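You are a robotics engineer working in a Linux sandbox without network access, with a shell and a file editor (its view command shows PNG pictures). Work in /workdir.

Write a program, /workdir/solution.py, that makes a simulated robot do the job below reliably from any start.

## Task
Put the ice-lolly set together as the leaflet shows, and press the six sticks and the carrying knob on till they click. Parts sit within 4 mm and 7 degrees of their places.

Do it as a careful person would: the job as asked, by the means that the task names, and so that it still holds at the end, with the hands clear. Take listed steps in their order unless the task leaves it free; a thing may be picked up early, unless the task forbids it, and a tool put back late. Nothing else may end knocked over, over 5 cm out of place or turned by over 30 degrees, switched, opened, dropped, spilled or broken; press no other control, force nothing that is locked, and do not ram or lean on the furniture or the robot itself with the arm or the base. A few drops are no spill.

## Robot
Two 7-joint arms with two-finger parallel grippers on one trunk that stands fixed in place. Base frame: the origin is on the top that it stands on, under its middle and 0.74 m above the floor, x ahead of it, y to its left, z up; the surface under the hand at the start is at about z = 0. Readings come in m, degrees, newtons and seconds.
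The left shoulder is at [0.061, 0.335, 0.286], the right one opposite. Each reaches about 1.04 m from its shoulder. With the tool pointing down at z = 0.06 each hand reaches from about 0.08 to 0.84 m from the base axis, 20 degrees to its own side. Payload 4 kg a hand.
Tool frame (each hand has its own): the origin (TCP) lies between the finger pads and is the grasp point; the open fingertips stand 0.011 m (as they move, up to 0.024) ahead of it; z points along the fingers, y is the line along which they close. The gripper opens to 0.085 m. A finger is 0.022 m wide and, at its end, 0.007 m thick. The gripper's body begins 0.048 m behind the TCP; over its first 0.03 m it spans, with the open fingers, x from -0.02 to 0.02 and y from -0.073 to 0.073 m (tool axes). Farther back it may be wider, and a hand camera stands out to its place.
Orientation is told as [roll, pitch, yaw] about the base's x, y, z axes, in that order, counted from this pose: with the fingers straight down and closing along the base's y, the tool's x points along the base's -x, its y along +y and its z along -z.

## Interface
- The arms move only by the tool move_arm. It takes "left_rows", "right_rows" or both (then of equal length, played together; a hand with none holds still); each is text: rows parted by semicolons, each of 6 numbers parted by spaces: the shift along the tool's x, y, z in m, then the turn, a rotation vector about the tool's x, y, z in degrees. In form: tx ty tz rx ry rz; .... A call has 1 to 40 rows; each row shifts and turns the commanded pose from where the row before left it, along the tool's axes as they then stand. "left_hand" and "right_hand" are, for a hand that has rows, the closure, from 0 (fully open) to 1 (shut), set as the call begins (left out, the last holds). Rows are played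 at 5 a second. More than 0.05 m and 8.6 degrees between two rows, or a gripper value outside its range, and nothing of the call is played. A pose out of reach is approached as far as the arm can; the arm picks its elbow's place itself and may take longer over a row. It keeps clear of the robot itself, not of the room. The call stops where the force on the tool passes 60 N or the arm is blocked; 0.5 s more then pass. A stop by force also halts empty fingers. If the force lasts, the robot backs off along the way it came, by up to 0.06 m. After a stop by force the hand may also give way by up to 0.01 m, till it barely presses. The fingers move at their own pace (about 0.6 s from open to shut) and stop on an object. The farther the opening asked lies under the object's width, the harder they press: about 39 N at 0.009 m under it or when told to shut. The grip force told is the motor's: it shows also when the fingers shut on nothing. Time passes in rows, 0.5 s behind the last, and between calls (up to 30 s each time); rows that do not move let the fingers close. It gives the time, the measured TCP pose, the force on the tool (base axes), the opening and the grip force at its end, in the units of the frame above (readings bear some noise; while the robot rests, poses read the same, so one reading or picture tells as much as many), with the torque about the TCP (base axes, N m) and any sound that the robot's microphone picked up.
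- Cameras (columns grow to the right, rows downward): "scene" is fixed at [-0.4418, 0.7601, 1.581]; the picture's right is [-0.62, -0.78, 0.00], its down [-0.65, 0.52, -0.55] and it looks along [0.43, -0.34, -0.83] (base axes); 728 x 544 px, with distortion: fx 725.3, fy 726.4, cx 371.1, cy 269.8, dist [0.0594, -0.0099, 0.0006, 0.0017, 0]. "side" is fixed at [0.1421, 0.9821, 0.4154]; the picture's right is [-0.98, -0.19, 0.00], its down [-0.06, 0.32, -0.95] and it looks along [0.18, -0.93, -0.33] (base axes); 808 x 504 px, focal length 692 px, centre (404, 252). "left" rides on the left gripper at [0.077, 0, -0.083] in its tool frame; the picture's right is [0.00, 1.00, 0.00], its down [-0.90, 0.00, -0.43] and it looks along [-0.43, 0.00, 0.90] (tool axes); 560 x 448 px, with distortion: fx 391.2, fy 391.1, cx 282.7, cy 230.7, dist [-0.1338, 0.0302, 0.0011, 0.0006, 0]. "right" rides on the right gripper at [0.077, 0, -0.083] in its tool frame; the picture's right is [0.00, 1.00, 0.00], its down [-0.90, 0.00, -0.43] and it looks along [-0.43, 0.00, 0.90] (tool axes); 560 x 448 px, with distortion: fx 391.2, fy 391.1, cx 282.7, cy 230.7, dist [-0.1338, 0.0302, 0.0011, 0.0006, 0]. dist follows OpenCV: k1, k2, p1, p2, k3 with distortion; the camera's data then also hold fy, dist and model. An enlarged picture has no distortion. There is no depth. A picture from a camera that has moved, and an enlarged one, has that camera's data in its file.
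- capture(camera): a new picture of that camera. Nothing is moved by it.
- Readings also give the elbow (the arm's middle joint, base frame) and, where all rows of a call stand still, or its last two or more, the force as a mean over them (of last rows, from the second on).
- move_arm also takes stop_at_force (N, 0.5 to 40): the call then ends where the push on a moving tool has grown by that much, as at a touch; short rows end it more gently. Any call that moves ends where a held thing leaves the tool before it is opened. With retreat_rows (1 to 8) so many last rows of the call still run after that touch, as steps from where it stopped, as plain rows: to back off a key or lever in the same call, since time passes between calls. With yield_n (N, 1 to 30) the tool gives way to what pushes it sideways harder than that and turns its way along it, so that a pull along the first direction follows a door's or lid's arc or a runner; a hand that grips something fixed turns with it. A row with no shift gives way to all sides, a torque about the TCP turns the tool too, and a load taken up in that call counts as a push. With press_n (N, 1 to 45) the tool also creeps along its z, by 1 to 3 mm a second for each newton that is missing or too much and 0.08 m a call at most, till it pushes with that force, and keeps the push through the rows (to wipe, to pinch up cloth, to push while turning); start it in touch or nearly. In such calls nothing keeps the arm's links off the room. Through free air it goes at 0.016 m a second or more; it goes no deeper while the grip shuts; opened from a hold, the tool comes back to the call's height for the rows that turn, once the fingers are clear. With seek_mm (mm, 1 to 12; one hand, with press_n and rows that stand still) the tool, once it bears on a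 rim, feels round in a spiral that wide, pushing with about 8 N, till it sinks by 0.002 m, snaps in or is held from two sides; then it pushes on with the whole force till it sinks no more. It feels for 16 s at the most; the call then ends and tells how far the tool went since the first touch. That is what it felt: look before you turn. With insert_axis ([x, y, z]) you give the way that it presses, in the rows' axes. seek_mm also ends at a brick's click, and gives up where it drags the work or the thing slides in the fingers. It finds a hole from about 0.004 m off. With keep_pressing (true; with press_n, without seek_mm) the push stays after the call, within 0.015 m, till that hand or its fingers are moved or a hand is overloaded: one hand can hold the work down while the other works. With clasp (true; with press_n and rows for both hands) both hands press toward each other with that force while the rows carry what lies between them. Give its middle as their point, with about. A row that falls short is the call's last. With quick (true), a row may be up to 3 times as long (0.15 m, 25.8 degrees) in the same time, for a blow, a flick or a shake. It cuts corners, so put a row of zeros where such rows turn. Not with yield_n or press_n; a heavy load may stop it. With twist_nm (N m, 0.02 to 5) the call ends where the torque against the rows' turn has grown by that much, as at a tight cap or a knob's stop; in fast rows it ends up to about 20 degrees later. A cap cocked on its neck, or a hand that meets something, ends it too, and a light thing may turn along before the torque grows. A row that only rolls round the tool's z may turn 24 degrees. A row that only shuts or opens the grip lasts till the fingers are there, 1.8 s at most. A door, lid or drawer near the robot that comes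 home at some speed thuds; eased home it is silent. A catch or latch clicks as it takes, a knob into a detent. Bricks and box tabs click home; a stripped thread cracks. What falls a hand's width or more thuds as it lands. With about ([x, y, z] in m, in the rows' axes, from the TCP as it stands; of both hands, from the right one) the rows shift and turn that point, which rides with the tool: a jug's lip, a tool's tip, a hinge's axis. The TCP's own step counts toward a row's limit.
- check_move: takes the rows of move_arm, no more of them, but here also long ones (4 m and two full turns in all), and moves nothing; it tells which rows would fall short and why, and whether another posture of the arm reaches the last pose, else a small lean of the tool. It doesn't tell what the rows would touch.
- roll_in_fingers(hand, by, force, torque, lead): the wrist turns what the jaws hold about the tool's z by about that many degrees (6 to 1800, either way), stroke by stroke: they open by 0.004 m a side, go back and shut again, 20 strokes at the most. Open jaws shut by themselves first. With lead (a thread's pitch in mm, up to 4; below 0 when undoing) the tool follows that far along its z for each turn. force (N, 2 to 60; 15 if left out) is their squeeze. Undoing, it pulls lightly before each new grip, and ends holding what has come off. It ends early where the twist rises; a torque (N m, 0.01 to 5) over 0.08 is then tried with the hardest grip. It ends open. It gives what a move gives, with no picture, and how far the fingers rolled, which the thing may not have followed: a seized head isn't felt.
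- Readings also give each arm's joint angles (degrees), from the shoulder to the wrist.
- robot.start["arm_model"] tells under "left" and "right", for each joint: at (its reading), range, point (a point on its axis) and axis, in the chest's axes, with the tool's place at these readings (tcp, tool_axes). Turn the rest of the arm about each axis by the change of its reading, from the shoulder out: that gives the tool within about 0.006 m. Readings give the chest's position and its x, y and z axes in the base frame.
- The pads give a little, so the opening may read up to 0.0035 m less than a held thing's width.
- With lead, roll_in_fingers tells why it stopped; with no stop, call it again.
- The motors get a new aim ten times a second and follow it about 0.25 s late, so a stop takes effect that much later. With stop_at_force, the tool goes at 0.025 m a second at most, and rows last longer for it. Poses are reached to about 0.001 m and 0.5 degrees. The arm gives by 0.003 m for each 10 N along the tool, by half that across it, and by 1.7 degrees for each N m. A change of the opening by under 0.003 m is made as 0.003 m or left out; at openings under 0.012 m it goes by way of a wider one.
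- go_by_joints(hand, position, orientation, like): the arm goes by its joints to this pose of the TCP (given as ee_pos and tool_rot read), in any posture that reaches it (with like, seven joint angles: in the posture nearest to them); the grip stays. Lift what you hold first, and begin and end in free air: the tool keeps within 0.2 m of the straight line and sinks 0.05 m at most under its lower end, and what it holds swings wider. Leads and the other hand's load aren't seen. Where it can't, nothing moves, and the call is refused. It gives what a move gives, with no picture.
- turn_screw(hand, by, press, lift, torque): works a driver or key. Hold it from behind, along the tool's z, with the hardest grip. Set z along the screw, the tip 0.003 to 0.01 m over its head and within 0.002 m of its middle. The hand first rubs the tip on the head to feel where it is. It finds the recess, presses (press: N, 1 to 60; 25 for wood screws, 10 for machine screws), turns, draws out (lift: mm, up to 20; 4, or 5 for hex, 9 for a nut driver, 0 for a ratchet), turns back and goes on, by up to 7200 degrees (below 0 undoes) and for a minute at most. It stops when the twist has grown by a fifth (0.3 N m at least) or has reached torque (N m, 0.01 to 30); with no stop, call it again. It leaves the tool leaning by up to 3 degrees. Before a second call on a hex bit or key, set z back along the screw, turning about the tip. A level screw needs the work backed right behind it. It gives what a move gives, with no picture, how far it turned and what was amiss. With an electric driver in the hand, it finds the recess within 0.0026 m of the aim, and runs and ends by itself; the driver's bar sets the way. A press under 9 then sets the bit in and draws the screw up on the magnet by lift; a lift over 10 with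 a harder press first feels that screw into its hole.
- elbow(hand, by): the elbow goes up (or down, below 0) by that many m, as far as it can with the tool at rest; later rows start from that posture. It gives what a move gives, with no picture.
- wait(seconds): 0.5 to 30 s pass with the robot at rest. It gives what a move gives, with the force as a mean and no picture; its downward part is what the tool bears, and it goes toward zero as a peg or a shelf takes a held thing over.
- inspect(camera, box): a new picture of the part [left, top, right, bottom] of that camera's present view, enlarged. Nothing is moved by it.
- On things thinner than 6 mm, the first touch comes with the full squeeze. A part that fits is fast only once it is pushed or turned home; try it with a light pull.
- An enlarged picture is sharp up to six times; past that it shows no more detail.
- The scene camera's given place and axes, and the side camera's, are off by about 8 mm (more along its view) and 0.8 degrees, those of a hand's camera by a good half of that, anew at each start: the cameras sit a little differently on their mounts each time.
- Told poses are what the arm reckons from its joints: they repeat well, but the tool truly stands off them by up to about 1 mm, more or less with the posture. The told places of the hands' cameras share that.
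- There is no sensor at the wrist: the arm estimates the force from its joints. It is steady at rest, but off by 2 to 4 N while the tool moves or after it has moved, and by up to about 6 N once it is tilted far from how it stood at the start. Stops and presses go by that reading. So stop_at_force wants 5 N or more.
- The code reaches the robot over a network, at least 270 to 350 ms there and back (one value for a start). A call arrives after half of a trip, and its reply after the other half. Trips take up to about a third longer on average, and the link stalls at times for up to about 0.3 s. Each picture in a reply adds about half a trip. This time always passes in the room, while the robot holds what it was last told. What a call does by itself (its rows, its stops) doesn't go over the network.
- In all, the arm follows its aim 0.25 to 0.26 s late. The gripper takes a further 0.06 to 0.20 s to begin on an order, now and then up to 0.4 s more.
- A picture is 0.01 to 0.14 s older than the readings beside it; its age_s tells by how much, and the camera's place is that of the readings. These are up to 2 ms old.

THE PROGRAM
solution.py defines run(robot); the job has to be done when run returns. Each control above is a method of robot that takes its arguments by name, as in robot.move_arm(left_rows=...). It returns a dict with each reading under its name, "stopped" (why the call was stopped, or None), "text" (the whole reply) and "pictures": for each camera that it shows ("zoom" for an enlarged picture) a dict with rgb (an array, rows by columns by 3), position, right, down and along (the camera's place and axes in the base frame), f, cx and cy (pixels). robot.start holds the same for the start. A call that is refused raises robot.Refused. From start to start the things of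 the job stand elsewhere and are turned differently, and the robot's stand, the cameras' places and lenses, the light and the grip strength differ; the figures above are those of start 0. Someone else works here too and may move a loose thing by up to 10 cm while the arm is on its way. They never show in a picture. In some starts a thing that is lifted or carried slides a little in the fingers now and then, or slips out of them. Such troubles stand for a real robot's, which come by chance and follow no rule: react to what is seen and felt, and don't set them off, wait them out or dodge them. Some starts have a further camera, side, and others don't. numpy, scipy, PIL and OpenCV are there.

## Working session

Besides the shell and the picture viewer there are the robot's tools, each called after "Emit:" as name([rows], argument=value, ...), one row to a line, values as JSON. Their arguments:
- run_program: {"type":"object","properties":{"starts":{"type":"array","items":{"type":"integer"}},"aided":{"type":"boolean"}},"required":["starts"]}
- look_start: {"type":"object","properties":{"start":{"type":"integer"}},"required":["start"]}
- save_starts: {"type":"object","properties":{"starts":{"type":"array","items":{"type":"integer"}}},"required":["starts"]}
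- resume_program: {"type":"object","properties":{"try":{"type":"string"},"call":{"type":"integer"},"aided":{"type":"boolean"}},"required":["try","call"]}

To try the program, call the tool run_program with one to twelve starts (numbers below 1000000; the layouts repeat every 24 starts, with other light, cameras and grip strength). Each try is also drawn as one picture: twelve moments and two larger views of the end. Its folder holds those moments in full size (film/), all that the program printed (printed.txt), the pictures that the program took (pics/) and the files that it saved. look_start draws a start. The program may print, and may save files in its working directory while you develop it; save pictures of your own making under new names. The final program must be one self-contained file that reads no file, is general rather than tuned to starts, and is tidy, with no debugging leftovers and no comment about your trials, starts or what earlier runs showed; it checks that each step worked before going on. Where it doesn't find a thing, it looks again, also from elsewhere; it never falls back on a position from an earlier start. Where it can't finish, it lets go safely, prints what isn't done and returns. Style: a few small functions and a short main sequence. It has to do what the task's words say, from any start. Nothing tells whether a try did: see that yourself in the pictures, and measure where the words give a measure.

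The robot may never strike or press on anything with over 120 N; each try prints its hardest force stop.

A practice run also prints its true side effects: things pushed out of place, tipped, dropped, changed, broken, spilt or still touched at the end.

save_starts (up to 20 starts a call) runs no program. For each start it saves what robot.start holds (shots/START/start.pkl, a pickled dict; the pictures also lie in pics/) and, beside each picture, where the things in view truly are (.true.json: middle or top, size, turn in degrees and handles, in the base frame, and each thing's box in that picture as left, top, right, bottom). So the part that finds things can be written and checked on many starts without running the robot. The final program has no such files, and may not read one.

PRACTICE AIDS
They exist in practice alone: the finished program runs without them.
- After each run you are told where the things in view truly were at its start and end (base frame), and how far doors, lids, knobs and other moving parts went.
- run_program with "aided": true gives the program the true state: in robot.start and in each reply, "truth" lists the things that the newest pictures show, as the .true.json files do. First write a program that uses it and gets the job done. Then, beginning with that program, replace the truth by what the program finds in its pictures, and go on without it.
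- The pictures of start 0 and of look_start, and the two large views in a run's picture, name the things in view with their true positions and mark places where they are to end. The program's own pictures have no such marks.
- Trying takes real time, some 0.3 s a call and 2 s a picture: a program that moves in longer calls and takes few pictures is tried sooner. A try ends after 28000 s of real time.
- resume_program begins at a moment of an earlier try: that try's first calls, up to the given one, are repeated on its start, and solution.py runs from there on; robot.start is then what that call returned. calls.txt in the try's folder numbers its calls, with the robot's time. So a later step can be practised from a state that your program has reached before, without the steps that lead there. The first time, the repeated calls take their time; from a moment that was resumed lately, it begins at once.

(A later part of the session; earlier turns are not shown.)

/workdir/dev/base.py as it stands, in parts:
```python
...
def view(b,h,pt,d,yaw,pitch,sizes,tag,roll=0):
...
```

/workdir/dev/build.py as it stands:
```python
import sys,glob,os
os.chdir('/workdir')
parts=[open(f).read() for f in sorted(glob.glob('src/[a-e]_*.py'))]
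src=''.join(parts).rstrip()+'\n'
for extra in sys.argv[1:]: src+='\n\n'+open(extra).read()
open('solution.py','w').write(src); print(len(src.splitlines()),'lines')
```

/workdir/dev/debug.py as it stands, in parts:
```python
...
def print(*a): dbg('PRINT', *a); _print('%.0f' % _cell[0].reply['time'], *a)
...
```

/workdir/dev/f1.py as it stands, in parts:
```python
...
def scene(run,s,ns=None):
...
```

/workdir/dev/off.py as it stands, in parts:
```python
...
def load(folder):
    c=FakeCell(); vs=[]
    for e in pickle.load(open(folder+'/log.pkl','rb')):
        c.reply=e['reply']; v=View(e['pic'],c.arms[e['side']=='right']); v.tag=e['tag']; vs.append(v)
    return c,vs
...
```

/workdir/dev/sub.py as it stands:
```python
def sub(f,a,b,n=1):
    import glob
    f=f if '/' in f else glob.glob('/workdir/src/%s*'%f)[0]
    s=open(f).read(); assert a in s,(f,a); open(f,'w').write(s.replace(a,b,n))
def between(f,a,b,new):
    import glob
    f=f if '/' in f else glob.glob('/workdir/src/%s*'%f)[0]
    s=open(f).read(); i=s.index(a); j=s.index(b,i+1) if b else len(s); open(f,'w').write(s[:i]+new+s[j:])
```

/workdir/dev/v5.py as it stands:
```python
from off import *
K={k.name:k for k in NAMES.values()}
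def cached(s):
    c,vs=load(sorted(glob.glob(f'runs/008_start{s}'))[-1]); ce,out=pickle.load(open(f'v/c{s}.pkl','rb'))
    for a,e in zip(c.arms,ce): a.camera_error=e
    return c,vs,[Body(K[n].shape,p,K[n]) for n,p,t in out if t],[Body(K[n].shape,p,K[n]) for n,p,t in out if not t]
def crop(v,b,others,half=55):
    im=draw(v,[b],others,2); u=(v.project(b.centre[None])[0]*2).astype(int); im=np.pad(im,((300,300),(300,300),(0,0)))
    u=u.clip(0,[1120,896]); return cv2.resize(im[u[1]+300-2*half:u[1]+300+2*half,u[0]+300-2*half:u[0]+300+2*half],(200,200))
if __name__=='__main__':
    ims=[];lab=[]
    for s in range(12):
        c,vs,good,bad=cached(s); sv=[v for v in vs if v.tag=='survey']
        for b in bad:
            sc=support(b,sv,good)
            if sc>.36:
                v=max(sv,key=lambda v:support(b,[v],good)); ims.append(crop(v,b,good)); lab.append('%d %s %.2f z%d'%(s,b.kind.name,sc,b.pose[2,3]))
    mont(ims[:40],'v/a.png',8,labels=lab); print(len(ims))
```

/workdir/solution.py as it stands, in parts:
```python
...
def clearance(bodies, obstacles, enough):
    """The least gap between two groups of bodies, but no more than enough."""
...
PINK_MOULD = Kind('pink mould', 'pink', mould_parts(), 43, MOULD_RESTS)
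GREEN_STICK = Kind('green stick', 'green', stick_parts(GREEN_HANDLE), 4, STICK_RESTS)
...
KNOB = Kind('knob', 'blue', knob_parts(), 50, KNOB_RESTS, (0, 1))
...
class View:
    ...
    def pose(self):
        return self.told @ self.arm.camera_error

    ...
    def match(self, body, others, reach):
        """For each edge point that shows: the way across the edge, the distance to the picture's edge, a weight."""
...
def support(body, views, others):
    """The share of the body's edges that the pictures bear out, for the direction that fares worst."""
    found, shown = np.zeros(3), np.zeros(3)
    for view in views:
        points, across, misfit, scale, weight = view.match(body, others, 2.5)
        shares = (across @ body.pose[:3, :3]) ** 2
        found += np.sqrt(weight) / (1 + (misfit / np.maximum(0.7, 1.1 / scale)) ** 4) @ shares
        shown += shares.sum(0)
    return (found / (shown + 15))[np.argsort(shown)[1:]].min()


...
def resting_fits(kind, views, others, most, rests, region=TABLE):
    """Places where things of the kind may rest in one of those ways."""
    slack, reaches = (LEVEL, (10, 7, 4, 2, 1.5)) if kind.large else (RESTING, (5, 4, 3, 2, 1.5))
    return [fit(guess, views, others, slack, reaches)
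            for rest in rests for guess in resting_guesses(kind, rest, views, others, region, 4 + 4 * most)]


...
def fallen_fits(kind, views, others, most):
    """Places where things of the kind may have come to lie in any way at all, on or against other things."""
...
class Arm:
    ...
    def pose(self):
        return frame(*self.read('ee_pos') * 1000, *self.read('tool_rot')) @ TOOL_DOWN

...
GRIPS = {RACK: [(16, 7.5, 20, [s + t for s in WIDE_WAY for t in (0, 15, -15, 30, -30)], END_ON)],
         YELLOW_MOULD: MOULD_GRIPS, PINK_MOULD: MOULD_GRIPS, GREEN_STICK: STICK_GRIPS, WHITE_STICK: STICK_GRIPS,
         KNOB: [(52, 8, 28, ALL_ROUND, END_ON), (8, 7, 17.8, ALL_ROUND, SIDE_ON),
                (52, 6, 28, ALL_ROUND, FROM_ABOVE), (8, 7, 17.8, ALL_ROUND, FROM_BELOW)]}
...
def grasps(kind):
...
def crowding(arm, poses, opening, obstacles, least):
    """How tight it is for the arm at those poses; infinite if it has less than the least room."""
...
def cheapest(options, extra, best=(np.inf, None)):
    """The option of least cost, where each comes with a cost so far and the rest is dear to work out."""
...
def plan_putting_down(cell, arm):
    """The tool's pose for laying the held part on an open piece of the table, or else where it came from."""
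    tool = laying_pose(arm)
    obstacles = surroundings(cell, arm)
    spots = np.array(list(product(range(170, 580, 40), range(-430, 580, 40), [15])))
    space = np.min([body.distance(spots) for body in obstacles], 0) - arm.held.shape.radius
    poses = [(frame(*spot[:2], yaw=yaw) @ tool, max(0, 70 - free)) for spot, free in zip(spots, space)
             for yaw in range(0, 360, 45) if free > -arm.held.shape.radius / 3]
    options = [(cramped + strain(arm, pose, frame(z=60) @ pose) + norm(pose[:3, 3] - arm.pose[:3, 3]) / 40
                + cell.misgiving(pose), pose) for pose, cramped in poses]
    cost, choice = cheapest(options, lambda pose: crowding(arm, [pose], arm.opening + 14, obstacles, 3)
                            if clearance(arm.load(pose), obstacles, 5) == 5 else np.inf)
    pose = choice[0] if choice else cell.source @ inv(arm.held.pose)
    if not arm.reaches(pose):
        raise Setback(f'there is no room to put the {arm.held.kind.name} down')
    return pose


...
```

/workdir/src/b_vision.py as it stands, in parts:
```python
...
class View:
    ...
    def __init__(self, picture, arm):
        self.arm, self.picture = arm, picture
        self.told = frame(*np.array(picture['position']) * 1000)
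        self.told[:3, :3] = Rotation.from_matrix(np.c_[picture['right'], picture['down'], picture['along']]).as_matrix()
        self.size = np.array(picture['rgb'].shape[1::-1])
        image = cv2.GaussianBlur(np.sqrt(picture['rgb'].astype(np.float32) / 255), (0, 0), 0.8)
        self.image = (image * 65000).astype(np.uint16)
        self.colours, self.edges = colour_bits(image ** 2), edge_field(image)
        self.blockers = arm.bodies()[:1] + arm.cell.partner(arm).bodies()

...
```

```bash
cd /workdir; python3 - <<'E'
import sys; sys.path.insert(0,'dev')
from sub import *
sub('b_vision',"        points, across, misfit, scale, weight = view.match(body, others, 2.5)","        _, across, misfit, scale, weight = view.match(body, others, 2.5)")
sub('e_','''    cost, choice = cheapest(options, lambda pose: crowding(arm, [pose], arm.opening + 14, obstacles, 3)
                            if clearance(arm.load(pose), obstacles, 5) == 5 else np.inf)
''','''    _, choice = cheapest(options, lambda pose: crowding(arm, [pose], arm.opening + 14, obstacles, 3)
                         if clearance(arm.load(pose), obstacles, 5) == 5 else np.inf)
''')
E
cat > dev/q6.py <<'E'
from f1 import *
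import hashlib
c,vs,T=scene(19,61,[215]); out=[]
t=time.process_time()
for k in (PINK_MOULD,GREEN_STICK,KNOB):
    out+= [b.pose.round(2) for b in resting_fits(k,vs,c.fixtures,1,k.rests,((300,520),(250,520)))]
out+=[b.pose.round(2) for b in fallen_fits(PINK_MOULD,vs,c.fixtures,1)]
out+=[g.pose.round(3) for k in GRIPS for g in grasps(k)]
print(len(out),hashlib.md5(np.array(out).tobytes()).hexdigest(),time.process_time()-t)
E
export OMP_NUM_THREADS=1 OPENBLAS_NUM_THREADS=1; head -8 dev/off.py; cat src_bak6/[a-e]_*.py > solution.py; python3 dev/q6.py; python3 dev/build.py; python3 dev/q6.py; cp -r src src_bak7
```

```text
"""offline harness"""
import sys,glob,pickle,json,time,os
sys.path.insert(0,'/workdir/dev'); os.chdir('/workdir')
from mont import mont
exec(compile(''.join(open(f).read() for f in sorted(glob.glob('src/[a-e]_*.py'))),'ALL','exec'))
np.set_printoptions(suppress=True,linewidth=200,precision=2)
class FakeCell:
    def __init__(s): s.arms=[Arm(s,'left'),Arm(s,'right')]
1491 94b8a93c9255f391e5a37f9103dde3de 0.9117123819999999
1583 lines
1491 94b8a93c9255f391e5a37f9103dde3de 0.887677647
```

```bash
cd /workdir; export OMP_NUM_THREADS=1 OPENBLAS_NUM_THREADS=1; mv src src_new; cp -r src_bak6 src; python3 dev/q6.py; rm -r src; mv src_new src; python3 dev/q6.py; python3 dev/build.py; grep -n "open(\|pickle\|truth\|dbg" solution.py
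```

```text
1491 94b8a93c9255f391e5a37f9103dde3de 0.880157342
1491 94b8a93c9255f391e5a37f9103dde3de 0.8441802700000001
1583 lines
```

Emit:
run_program(starts=[72,73,74,75,76,77])

```text
start 72: the program ran to its end; ended at 1003 s after 488 calls; force stops 0; side effects: none; picture: runs/020_start72/film.png
truly, at the start (base frame, m): lolly stand middle [0.335, 0.07, 0.049], turned -90.0 degrees; lolly rack middle [0.227, 0.37, 0.037], turned -104.0 degrees; pink lolly mould middle [0.446, 0.134, 0.043], turned 64.0 degrees; pink lolly mould middle [0.217, 0.154, 0.043], turned -117.0 degrees; pink lolly mould middle [0.576, 0.358, 0.043], turned 156.0 degrees; yellow lolly mould middle [0.368, 0.337, 0.051], turned -95.0 degrees; yellow lolly mould middle [0.428, 0.467, 0.043], turned -130.0 degrees; yellow lolly mould middle [0.45, 0.018, 0.043], turned 105.0 degrees; white lolly stick middle [0.375, -0.2, 0.055], turned -90.0 degrees; white lolly stick middle [0.164, 0.036, 0.015], turned -143.0 degrees; white lolly stick middle [0.232, -0.094, 0.015], turned 82.0 degrees; green lolly stick middle [0.513, -0.326, 0.015], turned -14.0 degrees; green lolly stick middle [0.533, -0.213, 0.015], turned 15.0 degrees; green lolly stick middle [0.206, -0.196, 0.015], turned 90.0 degrees; carrying knob middle [0.311, -0.125, 0.061], turned -90.0 degrees; mould block middle [0.399, 0.335, 0.018], turned -95.0 degrees
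truly, at the end (base frame, m): lolly stand middle [0.337, 0.068, 0.049], turned -90.0 degrees; lolly rack middle [0.337, 0.068, 0.104], turned -90.0 degrees; pink lolly mould middle [0.296, 0.068, 0.064], turned 90.0 degrees; pink lolly mould middle [0.297, 0.002, 0.064], turned -89.0 degrees; pink lolly mould middle [0.297, 0.133, 0.064], turned 90.0 degrees; yellow lolly mould middle [0.377, 0.068, 0.064], turned -89.0 degrees; yellow lolly mould middle [0.378, 0.134, 0.064], turned 91.0 degrees; yellow lolly mould middle [0.377, 0.002, 0.064], turned 89.0 degrees; white lolly stick middle [0.297, 0.133, 0.1], turned -91.0 degrees; white lolly stick middle [0.296, 0.068, 0.101], turned 90.0 degrees; white lolly stick middle [0.297, 0.002, 0.1], turned 90.0 degrees; green lolly stick middle [0.377, 0.001, 0.101], turned 90.0 degrees; green lolly stick middle [0.378, 0.134, 0.101], turned 91.0 degrees; green lolly stick middle [0.377, 0.069, 0.101], turned 91.0 degrees; carrying knob middle [0.337, 0.068, 0.142], turned -92.0 degrees
The set is put together.

start 73: the program ran to its end; ended at 971 s after 482 calls; force stops 0; side effects: none; picture: runs/020_start73/film.png
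truly, at the start (base frame, m): lolly stand middle [0.285, 0.07, 0.049], turned -90.0 degrees; lolly rack middle [0.187, 0.378, 0.037], turned -88.0 degrees; pink lolly mould middle [0.126, 0.193, 0.043], turned 151.0 degrees; pink lolly mould middle [0.324, 0.265, 0.051], turned -90.0 degrees; pink lolly mould middle [0.142, 0.1, 0.043], turned -13.0 degrees; yellow lolly mould middle [0.514, 0.331, 0.043], turned -115.0 degrees; yellow lolly mould middle [0.406, 0.164, 0.043], turned 37.0 degrees; yellow lolly mould middle [0.374, 0.493, 0.043], turned 115.0 degrees; white lolly stick middle [0.325, -0.2, 0.055], turned -90.0 degrees; white lolly stick middle [0.145, -0.094, 0.015], turned -86.0 degrees; white lolly stick middle [0.425, -0.363, 0.015], turned -173.0 degrees; green lolly stick middle [0.176, -0.018, 0.015], turned -120.0 degrees; green lolly stick middle [0.126, -0.165, 0.015], turned -176.0 degrees; green lolly stick middle [0.205, -0.321, 0.015], turned 37.0 degrees; carrying knob middle [0.261, -0.125, 0.061], turned -90.0 degrees; mould block middle [0.355, 0.34, 0.018], turned -90.0 degrees
truly, at the end (base frame, m): lolly stand middle [0.286, 0.07, 0.049], turned -90.0 degrees; lolly rack middle [0.286, 0.07, 0.104], turned -90.0 degrees; pink lolly mould middle [0.247, 0.003, 0.064], turned -90.0 degrees; pink lolly mould middle [0.247, 0.07, 0.064], turned -89.0 degrees; pink lolly mould middle [0.245, 0.136, 0.064], turned -90.0 degrees; yellow lolly mould middle [0.327, 0.003, 0.064], turned 89.0 degrees; yellow lolly mould middle [0.326, 0.137, 0.064], turned -89.0 degrees; yellow lolly mould middle [0.326, 0.069, 0.064], turned 90.0 degrees; white lolly stick middle [0.247, 0.004, 0.1], turned -90.0 degrees; white lolly stick middle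 [0.245, 0.137, 0.1], turned 90.0 degrees; white lolly stick middle [0.247, 0.07, 0.101], turned 89.0 degrees; green lolly stick middle [0.327, 0.002, 0.101], turned 89.0 degrees; green lolly stick middle [0.326, 0.07, 0.101], turned 90.0 degrees; green lolly stick middle [0.326, 0.137, 0.101], turned 89.0 degrees; carrying knob middle [0.286, 0.07, 0.142], turned -61.0 degrees
The set is put together.

start 74: the program ran to its end; ended at 929 s after 459 calls; force stops 0; side effects: none; picture: runs/020_start74/film.png
truly, at the start (base frame, m): lolly stand middle [0.335, 0.07, 0.049], turned -90.0 degrees; lolly rack middle [0.226, 0.376, 0.037], turned -84.0 degrees; pink lolly mould middle [0.494, 0.357, 0.043], turned -31.0 degrees; pink lolly mould middle [0.374, 0.265, 0.051], turned -90.0 degrees; pink lolly mould middle [0.436, 0.34, 0.051], turned -90.0 degrees; yellow lolly mould middle [0.221, 0.148, 0.043], turned 148.0 degrees; yellow lolly mould middle [0.405, 0.523, 0.043], turned 5.0 degrees; yellow lolly mould middle [0.449, 0.169, 0.043], turned -102.0 degrees; white lolly stick middle [0.375, -0.2, 0.055], turned -90.0 degrees; white lolly stick middle [0.256, -0.223, 0.015], turned -106.0 degrees; white lolly stick middle [0.501, -0.356, 0.015], turned 30.0 degrees; green lolly stick middle [0.215, -0.045, 0.015], turned 179.0 degrees; green lolly stick middle [0.37, -0.392, 0.015], turned 94.0 degrees; green lolly stick middle [0.605, -0.243, 0.015], turned 56.0 degrees; carrying knob middle [0.311, -0.125, 0.061], turned -90.0 degrees; mould block middle [0.405, 0.34, 0.018], turned -90.0 degrees
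truly, at the end (base frame, m): lolly stand middle [0.337, 0.07, 0.049], turned -90.0 degrees; lolly rack middle [0.338, 0.07, 0.104], turned -90.0 degrees; pink lolly mould middle [0.297, 0.136, 0.064], turned -91.0 degrees; pink lolly mould middle [0.297, 0.004, 0.064], turned -90.0 degrees; pink lolly mould middle [0.298, 0.07, 0.064], turned -90.0 degrees; yellow lolly mould middle [0.377, 0.003, 0.064], turned 90.0 degrees; yellow lolly mould middle [0.379, 0.136, 0.064], turned -91.0 degrees; yellow lolly mould middle [0.378, 0.07, 0.064], turned -91.0 degrees; white lolly stick middle [0.297, 0.004, 0.1], turned -90.0 degrees; white lolly stick middle [0.297, 0.137, 0.1], turned 89.0 degrees; white lolly stick middle [0.298, 0.07, 0.1], turned 90.0 degrees; green lolly stick middle [0.377, 0.002, 0.101], turned 89.0 degrees; green lolly stick middle [0.379, 0.135, 0.101], turned 89.0 degrees; green lolly stick middle [0.378, 0.069, 0.101], turned 89.0 degrees; carrying knob middle [0.338, 0.07, 0.142], turned -93.0 degrees
The set is put together.

start 75: the program ran to its end; ended at 1014 s after 499 calls; force stops 0; side effects: none; picture: runs/020_start75/film.png
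truly, at the start (base frame, m): lolly stand middle [0.335, 0.07, 0.049], turned -90.0 degrees; lolly rack middle [0.22, 0.335, 0.037], turned -92.0 degrees; pink lolly mould middle [0.337, 0.514, 0.043], turned 115.0 degrees; pink lolly mould middle [0.516, 0.348, 0.043], turned -44.0 degrees; pink lolly mould middle [0.139, 0.112, 0.043], turned -21.0 degrees; yellow lolly mould middle [0.469, 0.163, 0.043], turned 9.0 degrees; yellow lolly mould middle [0.482, 0.44, 0.043], turned -1.0 degrees; yellow lolly mould middle [0.436, 0.265, 0.051], turned -90.0 degrees; white lolly stick middle [0.375, -0.2, 0.055], turned -90.0 degrees; white lolly stick middle [0.206, -0.133, 0.015], turned -116.0 degrees; white lolly stick middle [0.388, -0.338, 0.015], turned 62.0 degrees; green lolly stick middle [0.151, 0.019, 0.015], turned 179.0 degrees; green lolly stick middle [0.222, -0.253, 0.015], turned 61.0 degrees; green lolly stick middle [0.462, 0.002, 0.015], turned -110.0 degrees; carrying knob middle [0.311, -0.125, 0.061], turned -90.0 degrees; stick block middle [0.378, -0.2, 0.031], turned -90.0 degrees
truly, at the end (base frame, m): lolly stand middle [0.336, 0.071, 0.049], turned -90.0 degrees; lolly rack middle [0.336, 0.071, 0.104], turned -90.0 degrees; pink lolly mould middle [0.297, 0.138, 0.064], turned -89.0 degrees; pink lolly mould middle [0.296, 0.072, 0.064], turned -90.0 degrees; pink lolly mould middle [0.295, 0.005, 0.064], turned -90.0 degrees; yellow lolly mould middle [0.376, 0.005, 0.064], turned -90.0 degrees; yellow lolly mould middle [0.377, 0.138, 0.064], turned -91.0 degrees; yellow lolly mould middle [0.377, 0.072, 0.064], turned -91.0 degrees; white lolly stick middle [0.295, 0.006, 0.1], turned -90.0 degrees; white lolly stick middle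 [0.297, 0.139, 0.1], turned 92.0 degrees; white lolly stick middle [0.296, 0.071, 0.1], turned 91.0 degrees; green lolly stick middle [0.376, 0.004, 0.101], turned 90.0 degrees; green lolly stick middle [0.377, 0.073, 0.101], turned 90.0 degrees; green lolly stick middle [0.377, 0.137, 0.101], turned 91.0 degrees; carrying knob middle [0.336, 0.071, 0.142], turned -92.0 degrees; leaflet middle [0.596, 0.298, 0.833], turned -90.0 degrees
The set is put together.

start 76: the program ran to its end; ended at 988 s after 497 calls; force stops 0; side effects: none; picture: runs/020_start76/film.png
truly, at the start (base frame, m): lolly stand middle [0.332, 0.036, 0.049], turned -87.0 degrees; lolly rack middle [0.228, 0.306, 0.037], turned -96.0 degrees; pink lolly mould middle [0.428, 0.448, 0.043], turned -128.0 degrees; pink lolly mould middle [0.364, 0.236, 0.051], turned -88.0 degrees; pink lolly mould middle [0.535, 0.311, 0.043], turned 44.0 degrees; yellow lolly mould middle [0.456, 0.082, 0.043], turned -90.0 degrees; yellow lolly mould middle [0.624, 0.341, 0.043], turned -74.0 degrees; yellow lolly mould middle [0.222, -0.017, 0.043], turned 74.0 degrees; white lolly stick middle [0.375, -0.25, 0.055], turned -90.0 degrees; white lolly stick middle [0.55, -0.252, 0.015], turned -175.0 degrees; white lolly stick middle [0.148, -0.131, 0.015], turned -47.0 degrees; green lolly stick middle [0.462, -0.04, 0.015], turned -36.0 degrees; green lolly stick middle [0.322, -0.354, 0.015], turned -140.0 degrees; green lolly stick middle [0.471, -0.411, 0.015], turned 67.0 degrees; carrying knob middle [0.311, -0.175, 0.061], turned -90.0 degrees; mould block middle [0.393, 0.312, 0.018], turned -88.0 degrees
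truly, at the end (base frame, m): lolly stand middle [0.333, 0.036, 0.049], turned -88.0 degrees; lolly rack middle [0.334, 0.037, 0.104], turned -88.0 degrees; pink lolly mould middle [0.29, 0.101, 0.064], turned 92.0 degrees; pink lolly mould middle [0.293, 0.036, 0.064], turned -88.0 degrees; pink lolly mould middle [0.298, -0.031, 0.064], turned -88.0 degrees; yellow lolly mould middle [0.374, 0.039, 0.064], turned -88.0 degrees; yellow lolly mould middle [0.372, 0.104, 0.064], turned -89.0 degrees; yellow lolly mould middle [0.377, -0.028, 0.064], turned 92.0 degrees; white lolly stick middle [0.298, -0.03, 0.1], turned -89.0 degrees; white lolly stick middle [0.293, 0.036, 0.1], turned 92.0 degrees; white lolly stick middle [0.29, 0.101, 0.1], turned 92.0 degrees; green lolly stick middle [0.372, 0.104, 0.101], turned 93.0 degrees; green lolly stick middle [0.377, -0.027, 0.101], turned 92.0 degrees; green lolly stick middle [0.374, 0.039, 0.101], turned 92.0 degrees; carrying knob middle [0.334, 0.037, 0.142], turned -89.0 degrees; leaflet middle [0.596, 0.248, 0.833], turned -90.0 degrees
the green stick has to be laid down in the open first
The set is put together.

start 77: the program ran to its end; ended at 1001 s after 492 calls; force stops 0; side effects: none; picture: runs/020_start77/film.png
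truly, at the start (base frame, m): lolly stand middle [0.335, 0.07, 0.049], turned -90.0 degrees; lolly rack middle [0.23, 0.341, 0.037], turned -103.0 degrees; pink lolly mould middle [0.625, 0.394, 0.043], turned -143.0 degrees; pink lolly mould middle [0.366, 0.26, 0.051], turned -99.0 degrees; pink lolly mould middle [0.522, 0.322, 0.043], turned 80.0 degrees; yellow lolly mould middle [0.457, 0.145, 0.043], turned 102.0 degrees; yellow lolly mould middle [0.331, 0.545, 0.043], turned 47.0 degrees; yellow lolly mould middle [0.473, 0.539, 0.043], turned -36.0 degrees; white lolly stick middle [0.375, -0.2, 0.055], turned -90.0 degrees; white lolly stick middle [0.338, -0.386, 0.015], turned -112.0 degrees; white lolly stick middle [0.551, -0.272, 0.015], turned -40.0 degrees; green lolly stick middle [0.141, 0.01, 0.015], turned 45.0 degrees; green lolly stick middle [0.267, -0.218, 0.015], turned 10.0 degrees; green lolly stick middle [0.455, 0.052, 0.015], turned 165.0 degrees; carrying knob middle [0.311, -0.125, 0.061], turned -90.0 degrees; leaflet middle [0.605, 0.056, 0.133], turned -90.0 degrees
truly, at the end (base frame, m): lolly stand middle [0.336, 0.071, 0.049], turned -90.0 degrees; lolly rack middle [0.335, 0.071, 0.104], turned -90.0 degrees; pink lolly mould middle [0.296, 0.006, 0.064], turned -89.0 degrees; pink lolly mould middle [0.296, 0.071, 0.064], turned -90.0 degrees; pink lolly mould middle [0.295, 0.137, 0.064], turned -90.0 degrees; yellow lolly mould middle [0.375, 0.072, 0.064], turned 91.0 degrees; yellow lolly mould middle [0.375, 0.138, 0.064], turned -89.0 degrees; yellow lolly mould middle [0.376, 0.006, 0.064], turned -90.0 degrees; white lolly stick middle [0.295, 0.138, 0.1], turned -90.0 degrees; white lolly stick middle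 [0.296, 0.004, 0.1], turned 90.0 degrees; white lolly stick middle [0.296, 0.071, 0.1], turned 89.0 degrees; green lolly stick middle [0.376, 0.007, 0.101], turned 89.0 degrees; green lolly stick middle [0.375, 0.138, 0.101], turned 89.0 degrees; green lolly stick middle [0.375, 0.073, 0.101], turned 90.0 degrees; carrying knob middle [0.335, 0.071, 0.142], turned -94.0 degrees; leaflet middle [0.596, 0.298, 0.833], turned -90.0 degrees
The set is put together.
```

View /workdir/runs/020_start77/film.png

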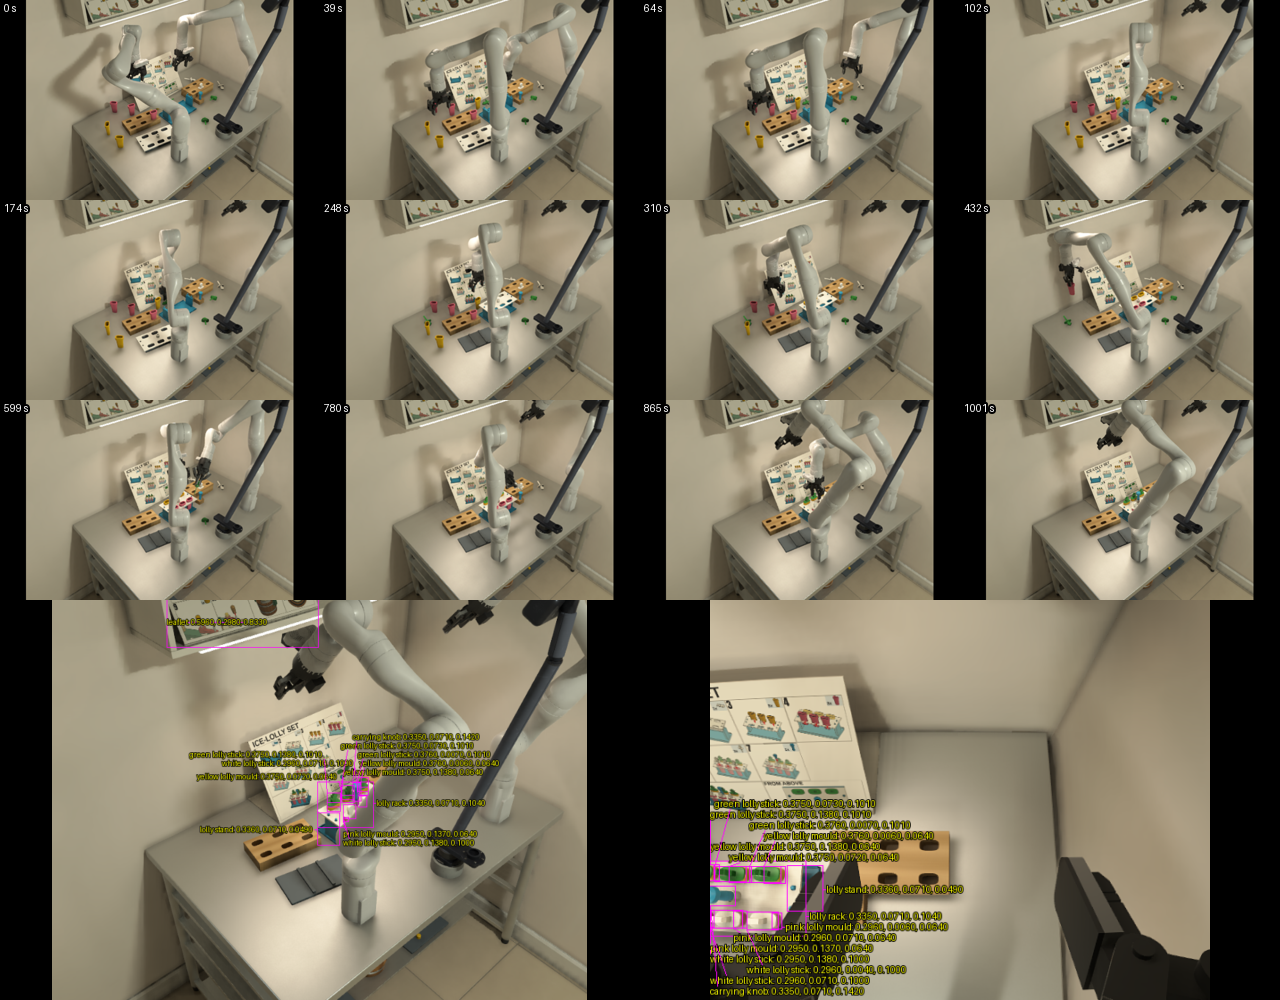

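```bash
cd /workdir; ls runs/020_start77 runs/020_start77/film; ls runs/020_start77/pics | head -5; head -5 runs/020_start77/calls.txt | cut -c1-300; grep -c "" runs/020_start77/calls.txt; ls v | head -80
```

```text
runs/020_start77:
calls.txt
film
film.png
pics
printed.txt
solution.py

runs/020_start77/film:
00_0s.png
01_39s.png
02_64s.png
03_102s.png
04_174s.png
05_248s.png
06_310s.png
07_432s.png
08_599s.png
09_780s.png
10_865s.png
11_1001s.png
000_left.json
000_left.png
000_right.json
000_right.png
000_scene.json
1 2.3 s move_arm
2 8.9 s go_by_joints
3 16.3 s go_by_joints
4 18.5 s go_by_joints
5 19.5 s move_arm
492
a.png
a.txt
b.png
b.txt
c.png
c0.pkl
c1.pkl
c10.pkl
c11.pkl
c2.pkl
c3.pkl
c4.pkl
c5.pkl
c6.pkl
c7.pkl
c8.pkl
c9.pkl
h2_0.pkl
h2_1.pkl
lying11_281.pkl
lying11_293.pkl
lying6_308.pkl
p8a.txt
p8b.txt
s0.png
s1.png
s11.png
s2.png
s6.png
s9.png
side_a.png
side_b.png
side_c.png
side_d.png
src_009
```

```bash
cd /workdir; ls runs/020_start77/pics | grep png | tr '\n' ' ' | cut -c1-900; python3 - <<'E'
import cv2,glob,json,numpy as np
ims=[]
for s in range(72,78):
    best=None
    for j in sorted(glob.glob(f'runs/020_start{s}/pics/*.json')):
        if 'true' in j or 'scene' in j or 'side' in j: continue
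        d=json.load(open(j)); d=d.get('camera',d)
        p=np.array(d['position']); a=np.array(d['along']); t=np.array([0.57,0.06,0.13])-p
        sc=a@t/np.linalg.norm(t)
        if best is None or sc>best[0]: best=(sc,j)
    ims.append(cv2.imread(best[1].replace('.json','.png')))
cv2.imwrite('v/a.png',np.vstack([np.hstack(ims[:3]),np.hstack(ims[3:])]))
im=cv2.imread('runs/020_start77/film/11_1001s.png'); print(im.shape)
cv2.imwrite('v/b.png',cv2.resize(im[:90,130:420],None,fx=3,fy=3))
E
```

```text
000_left.png 000_right.png 000_scene.png 000_side.png 008_right.png 012_right.png 017_right.png 020_right.png 024_right.png 028_right.png 035_right.png 040_right.png 049_left.png 053_left.png 058_left.png 062_left.png 066_left.png 069_left.png 076_left.png 081_left.png 094_left.png 112_left.png 126_right.png 132_left.png 138_left.png 142_left.png 150_left.png 157_left.png 162_left.png 172_left.png 178_left.png 183_left.png 193_left.png 199_left.png 203_left.png 211_left.png 218_left.png 221_left.png 232_left.png 239_left.png 244_left.png 255_left.png 261_left.png 266_left.png 278_right.png 279_left.png 294_right.png 304_right.png 313_left.png 327_right.png 328_left.png 345_right.png 347_right.png 355_right.png 363_left.png 376_right.png 377_left.png 394_right.png 402_right.png 405_right.png 418_left.png 419_right.png 435_left.png 442_left.png 448_right.png 457_right.png 461_left.png 473_
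(400, 640, 3)
```

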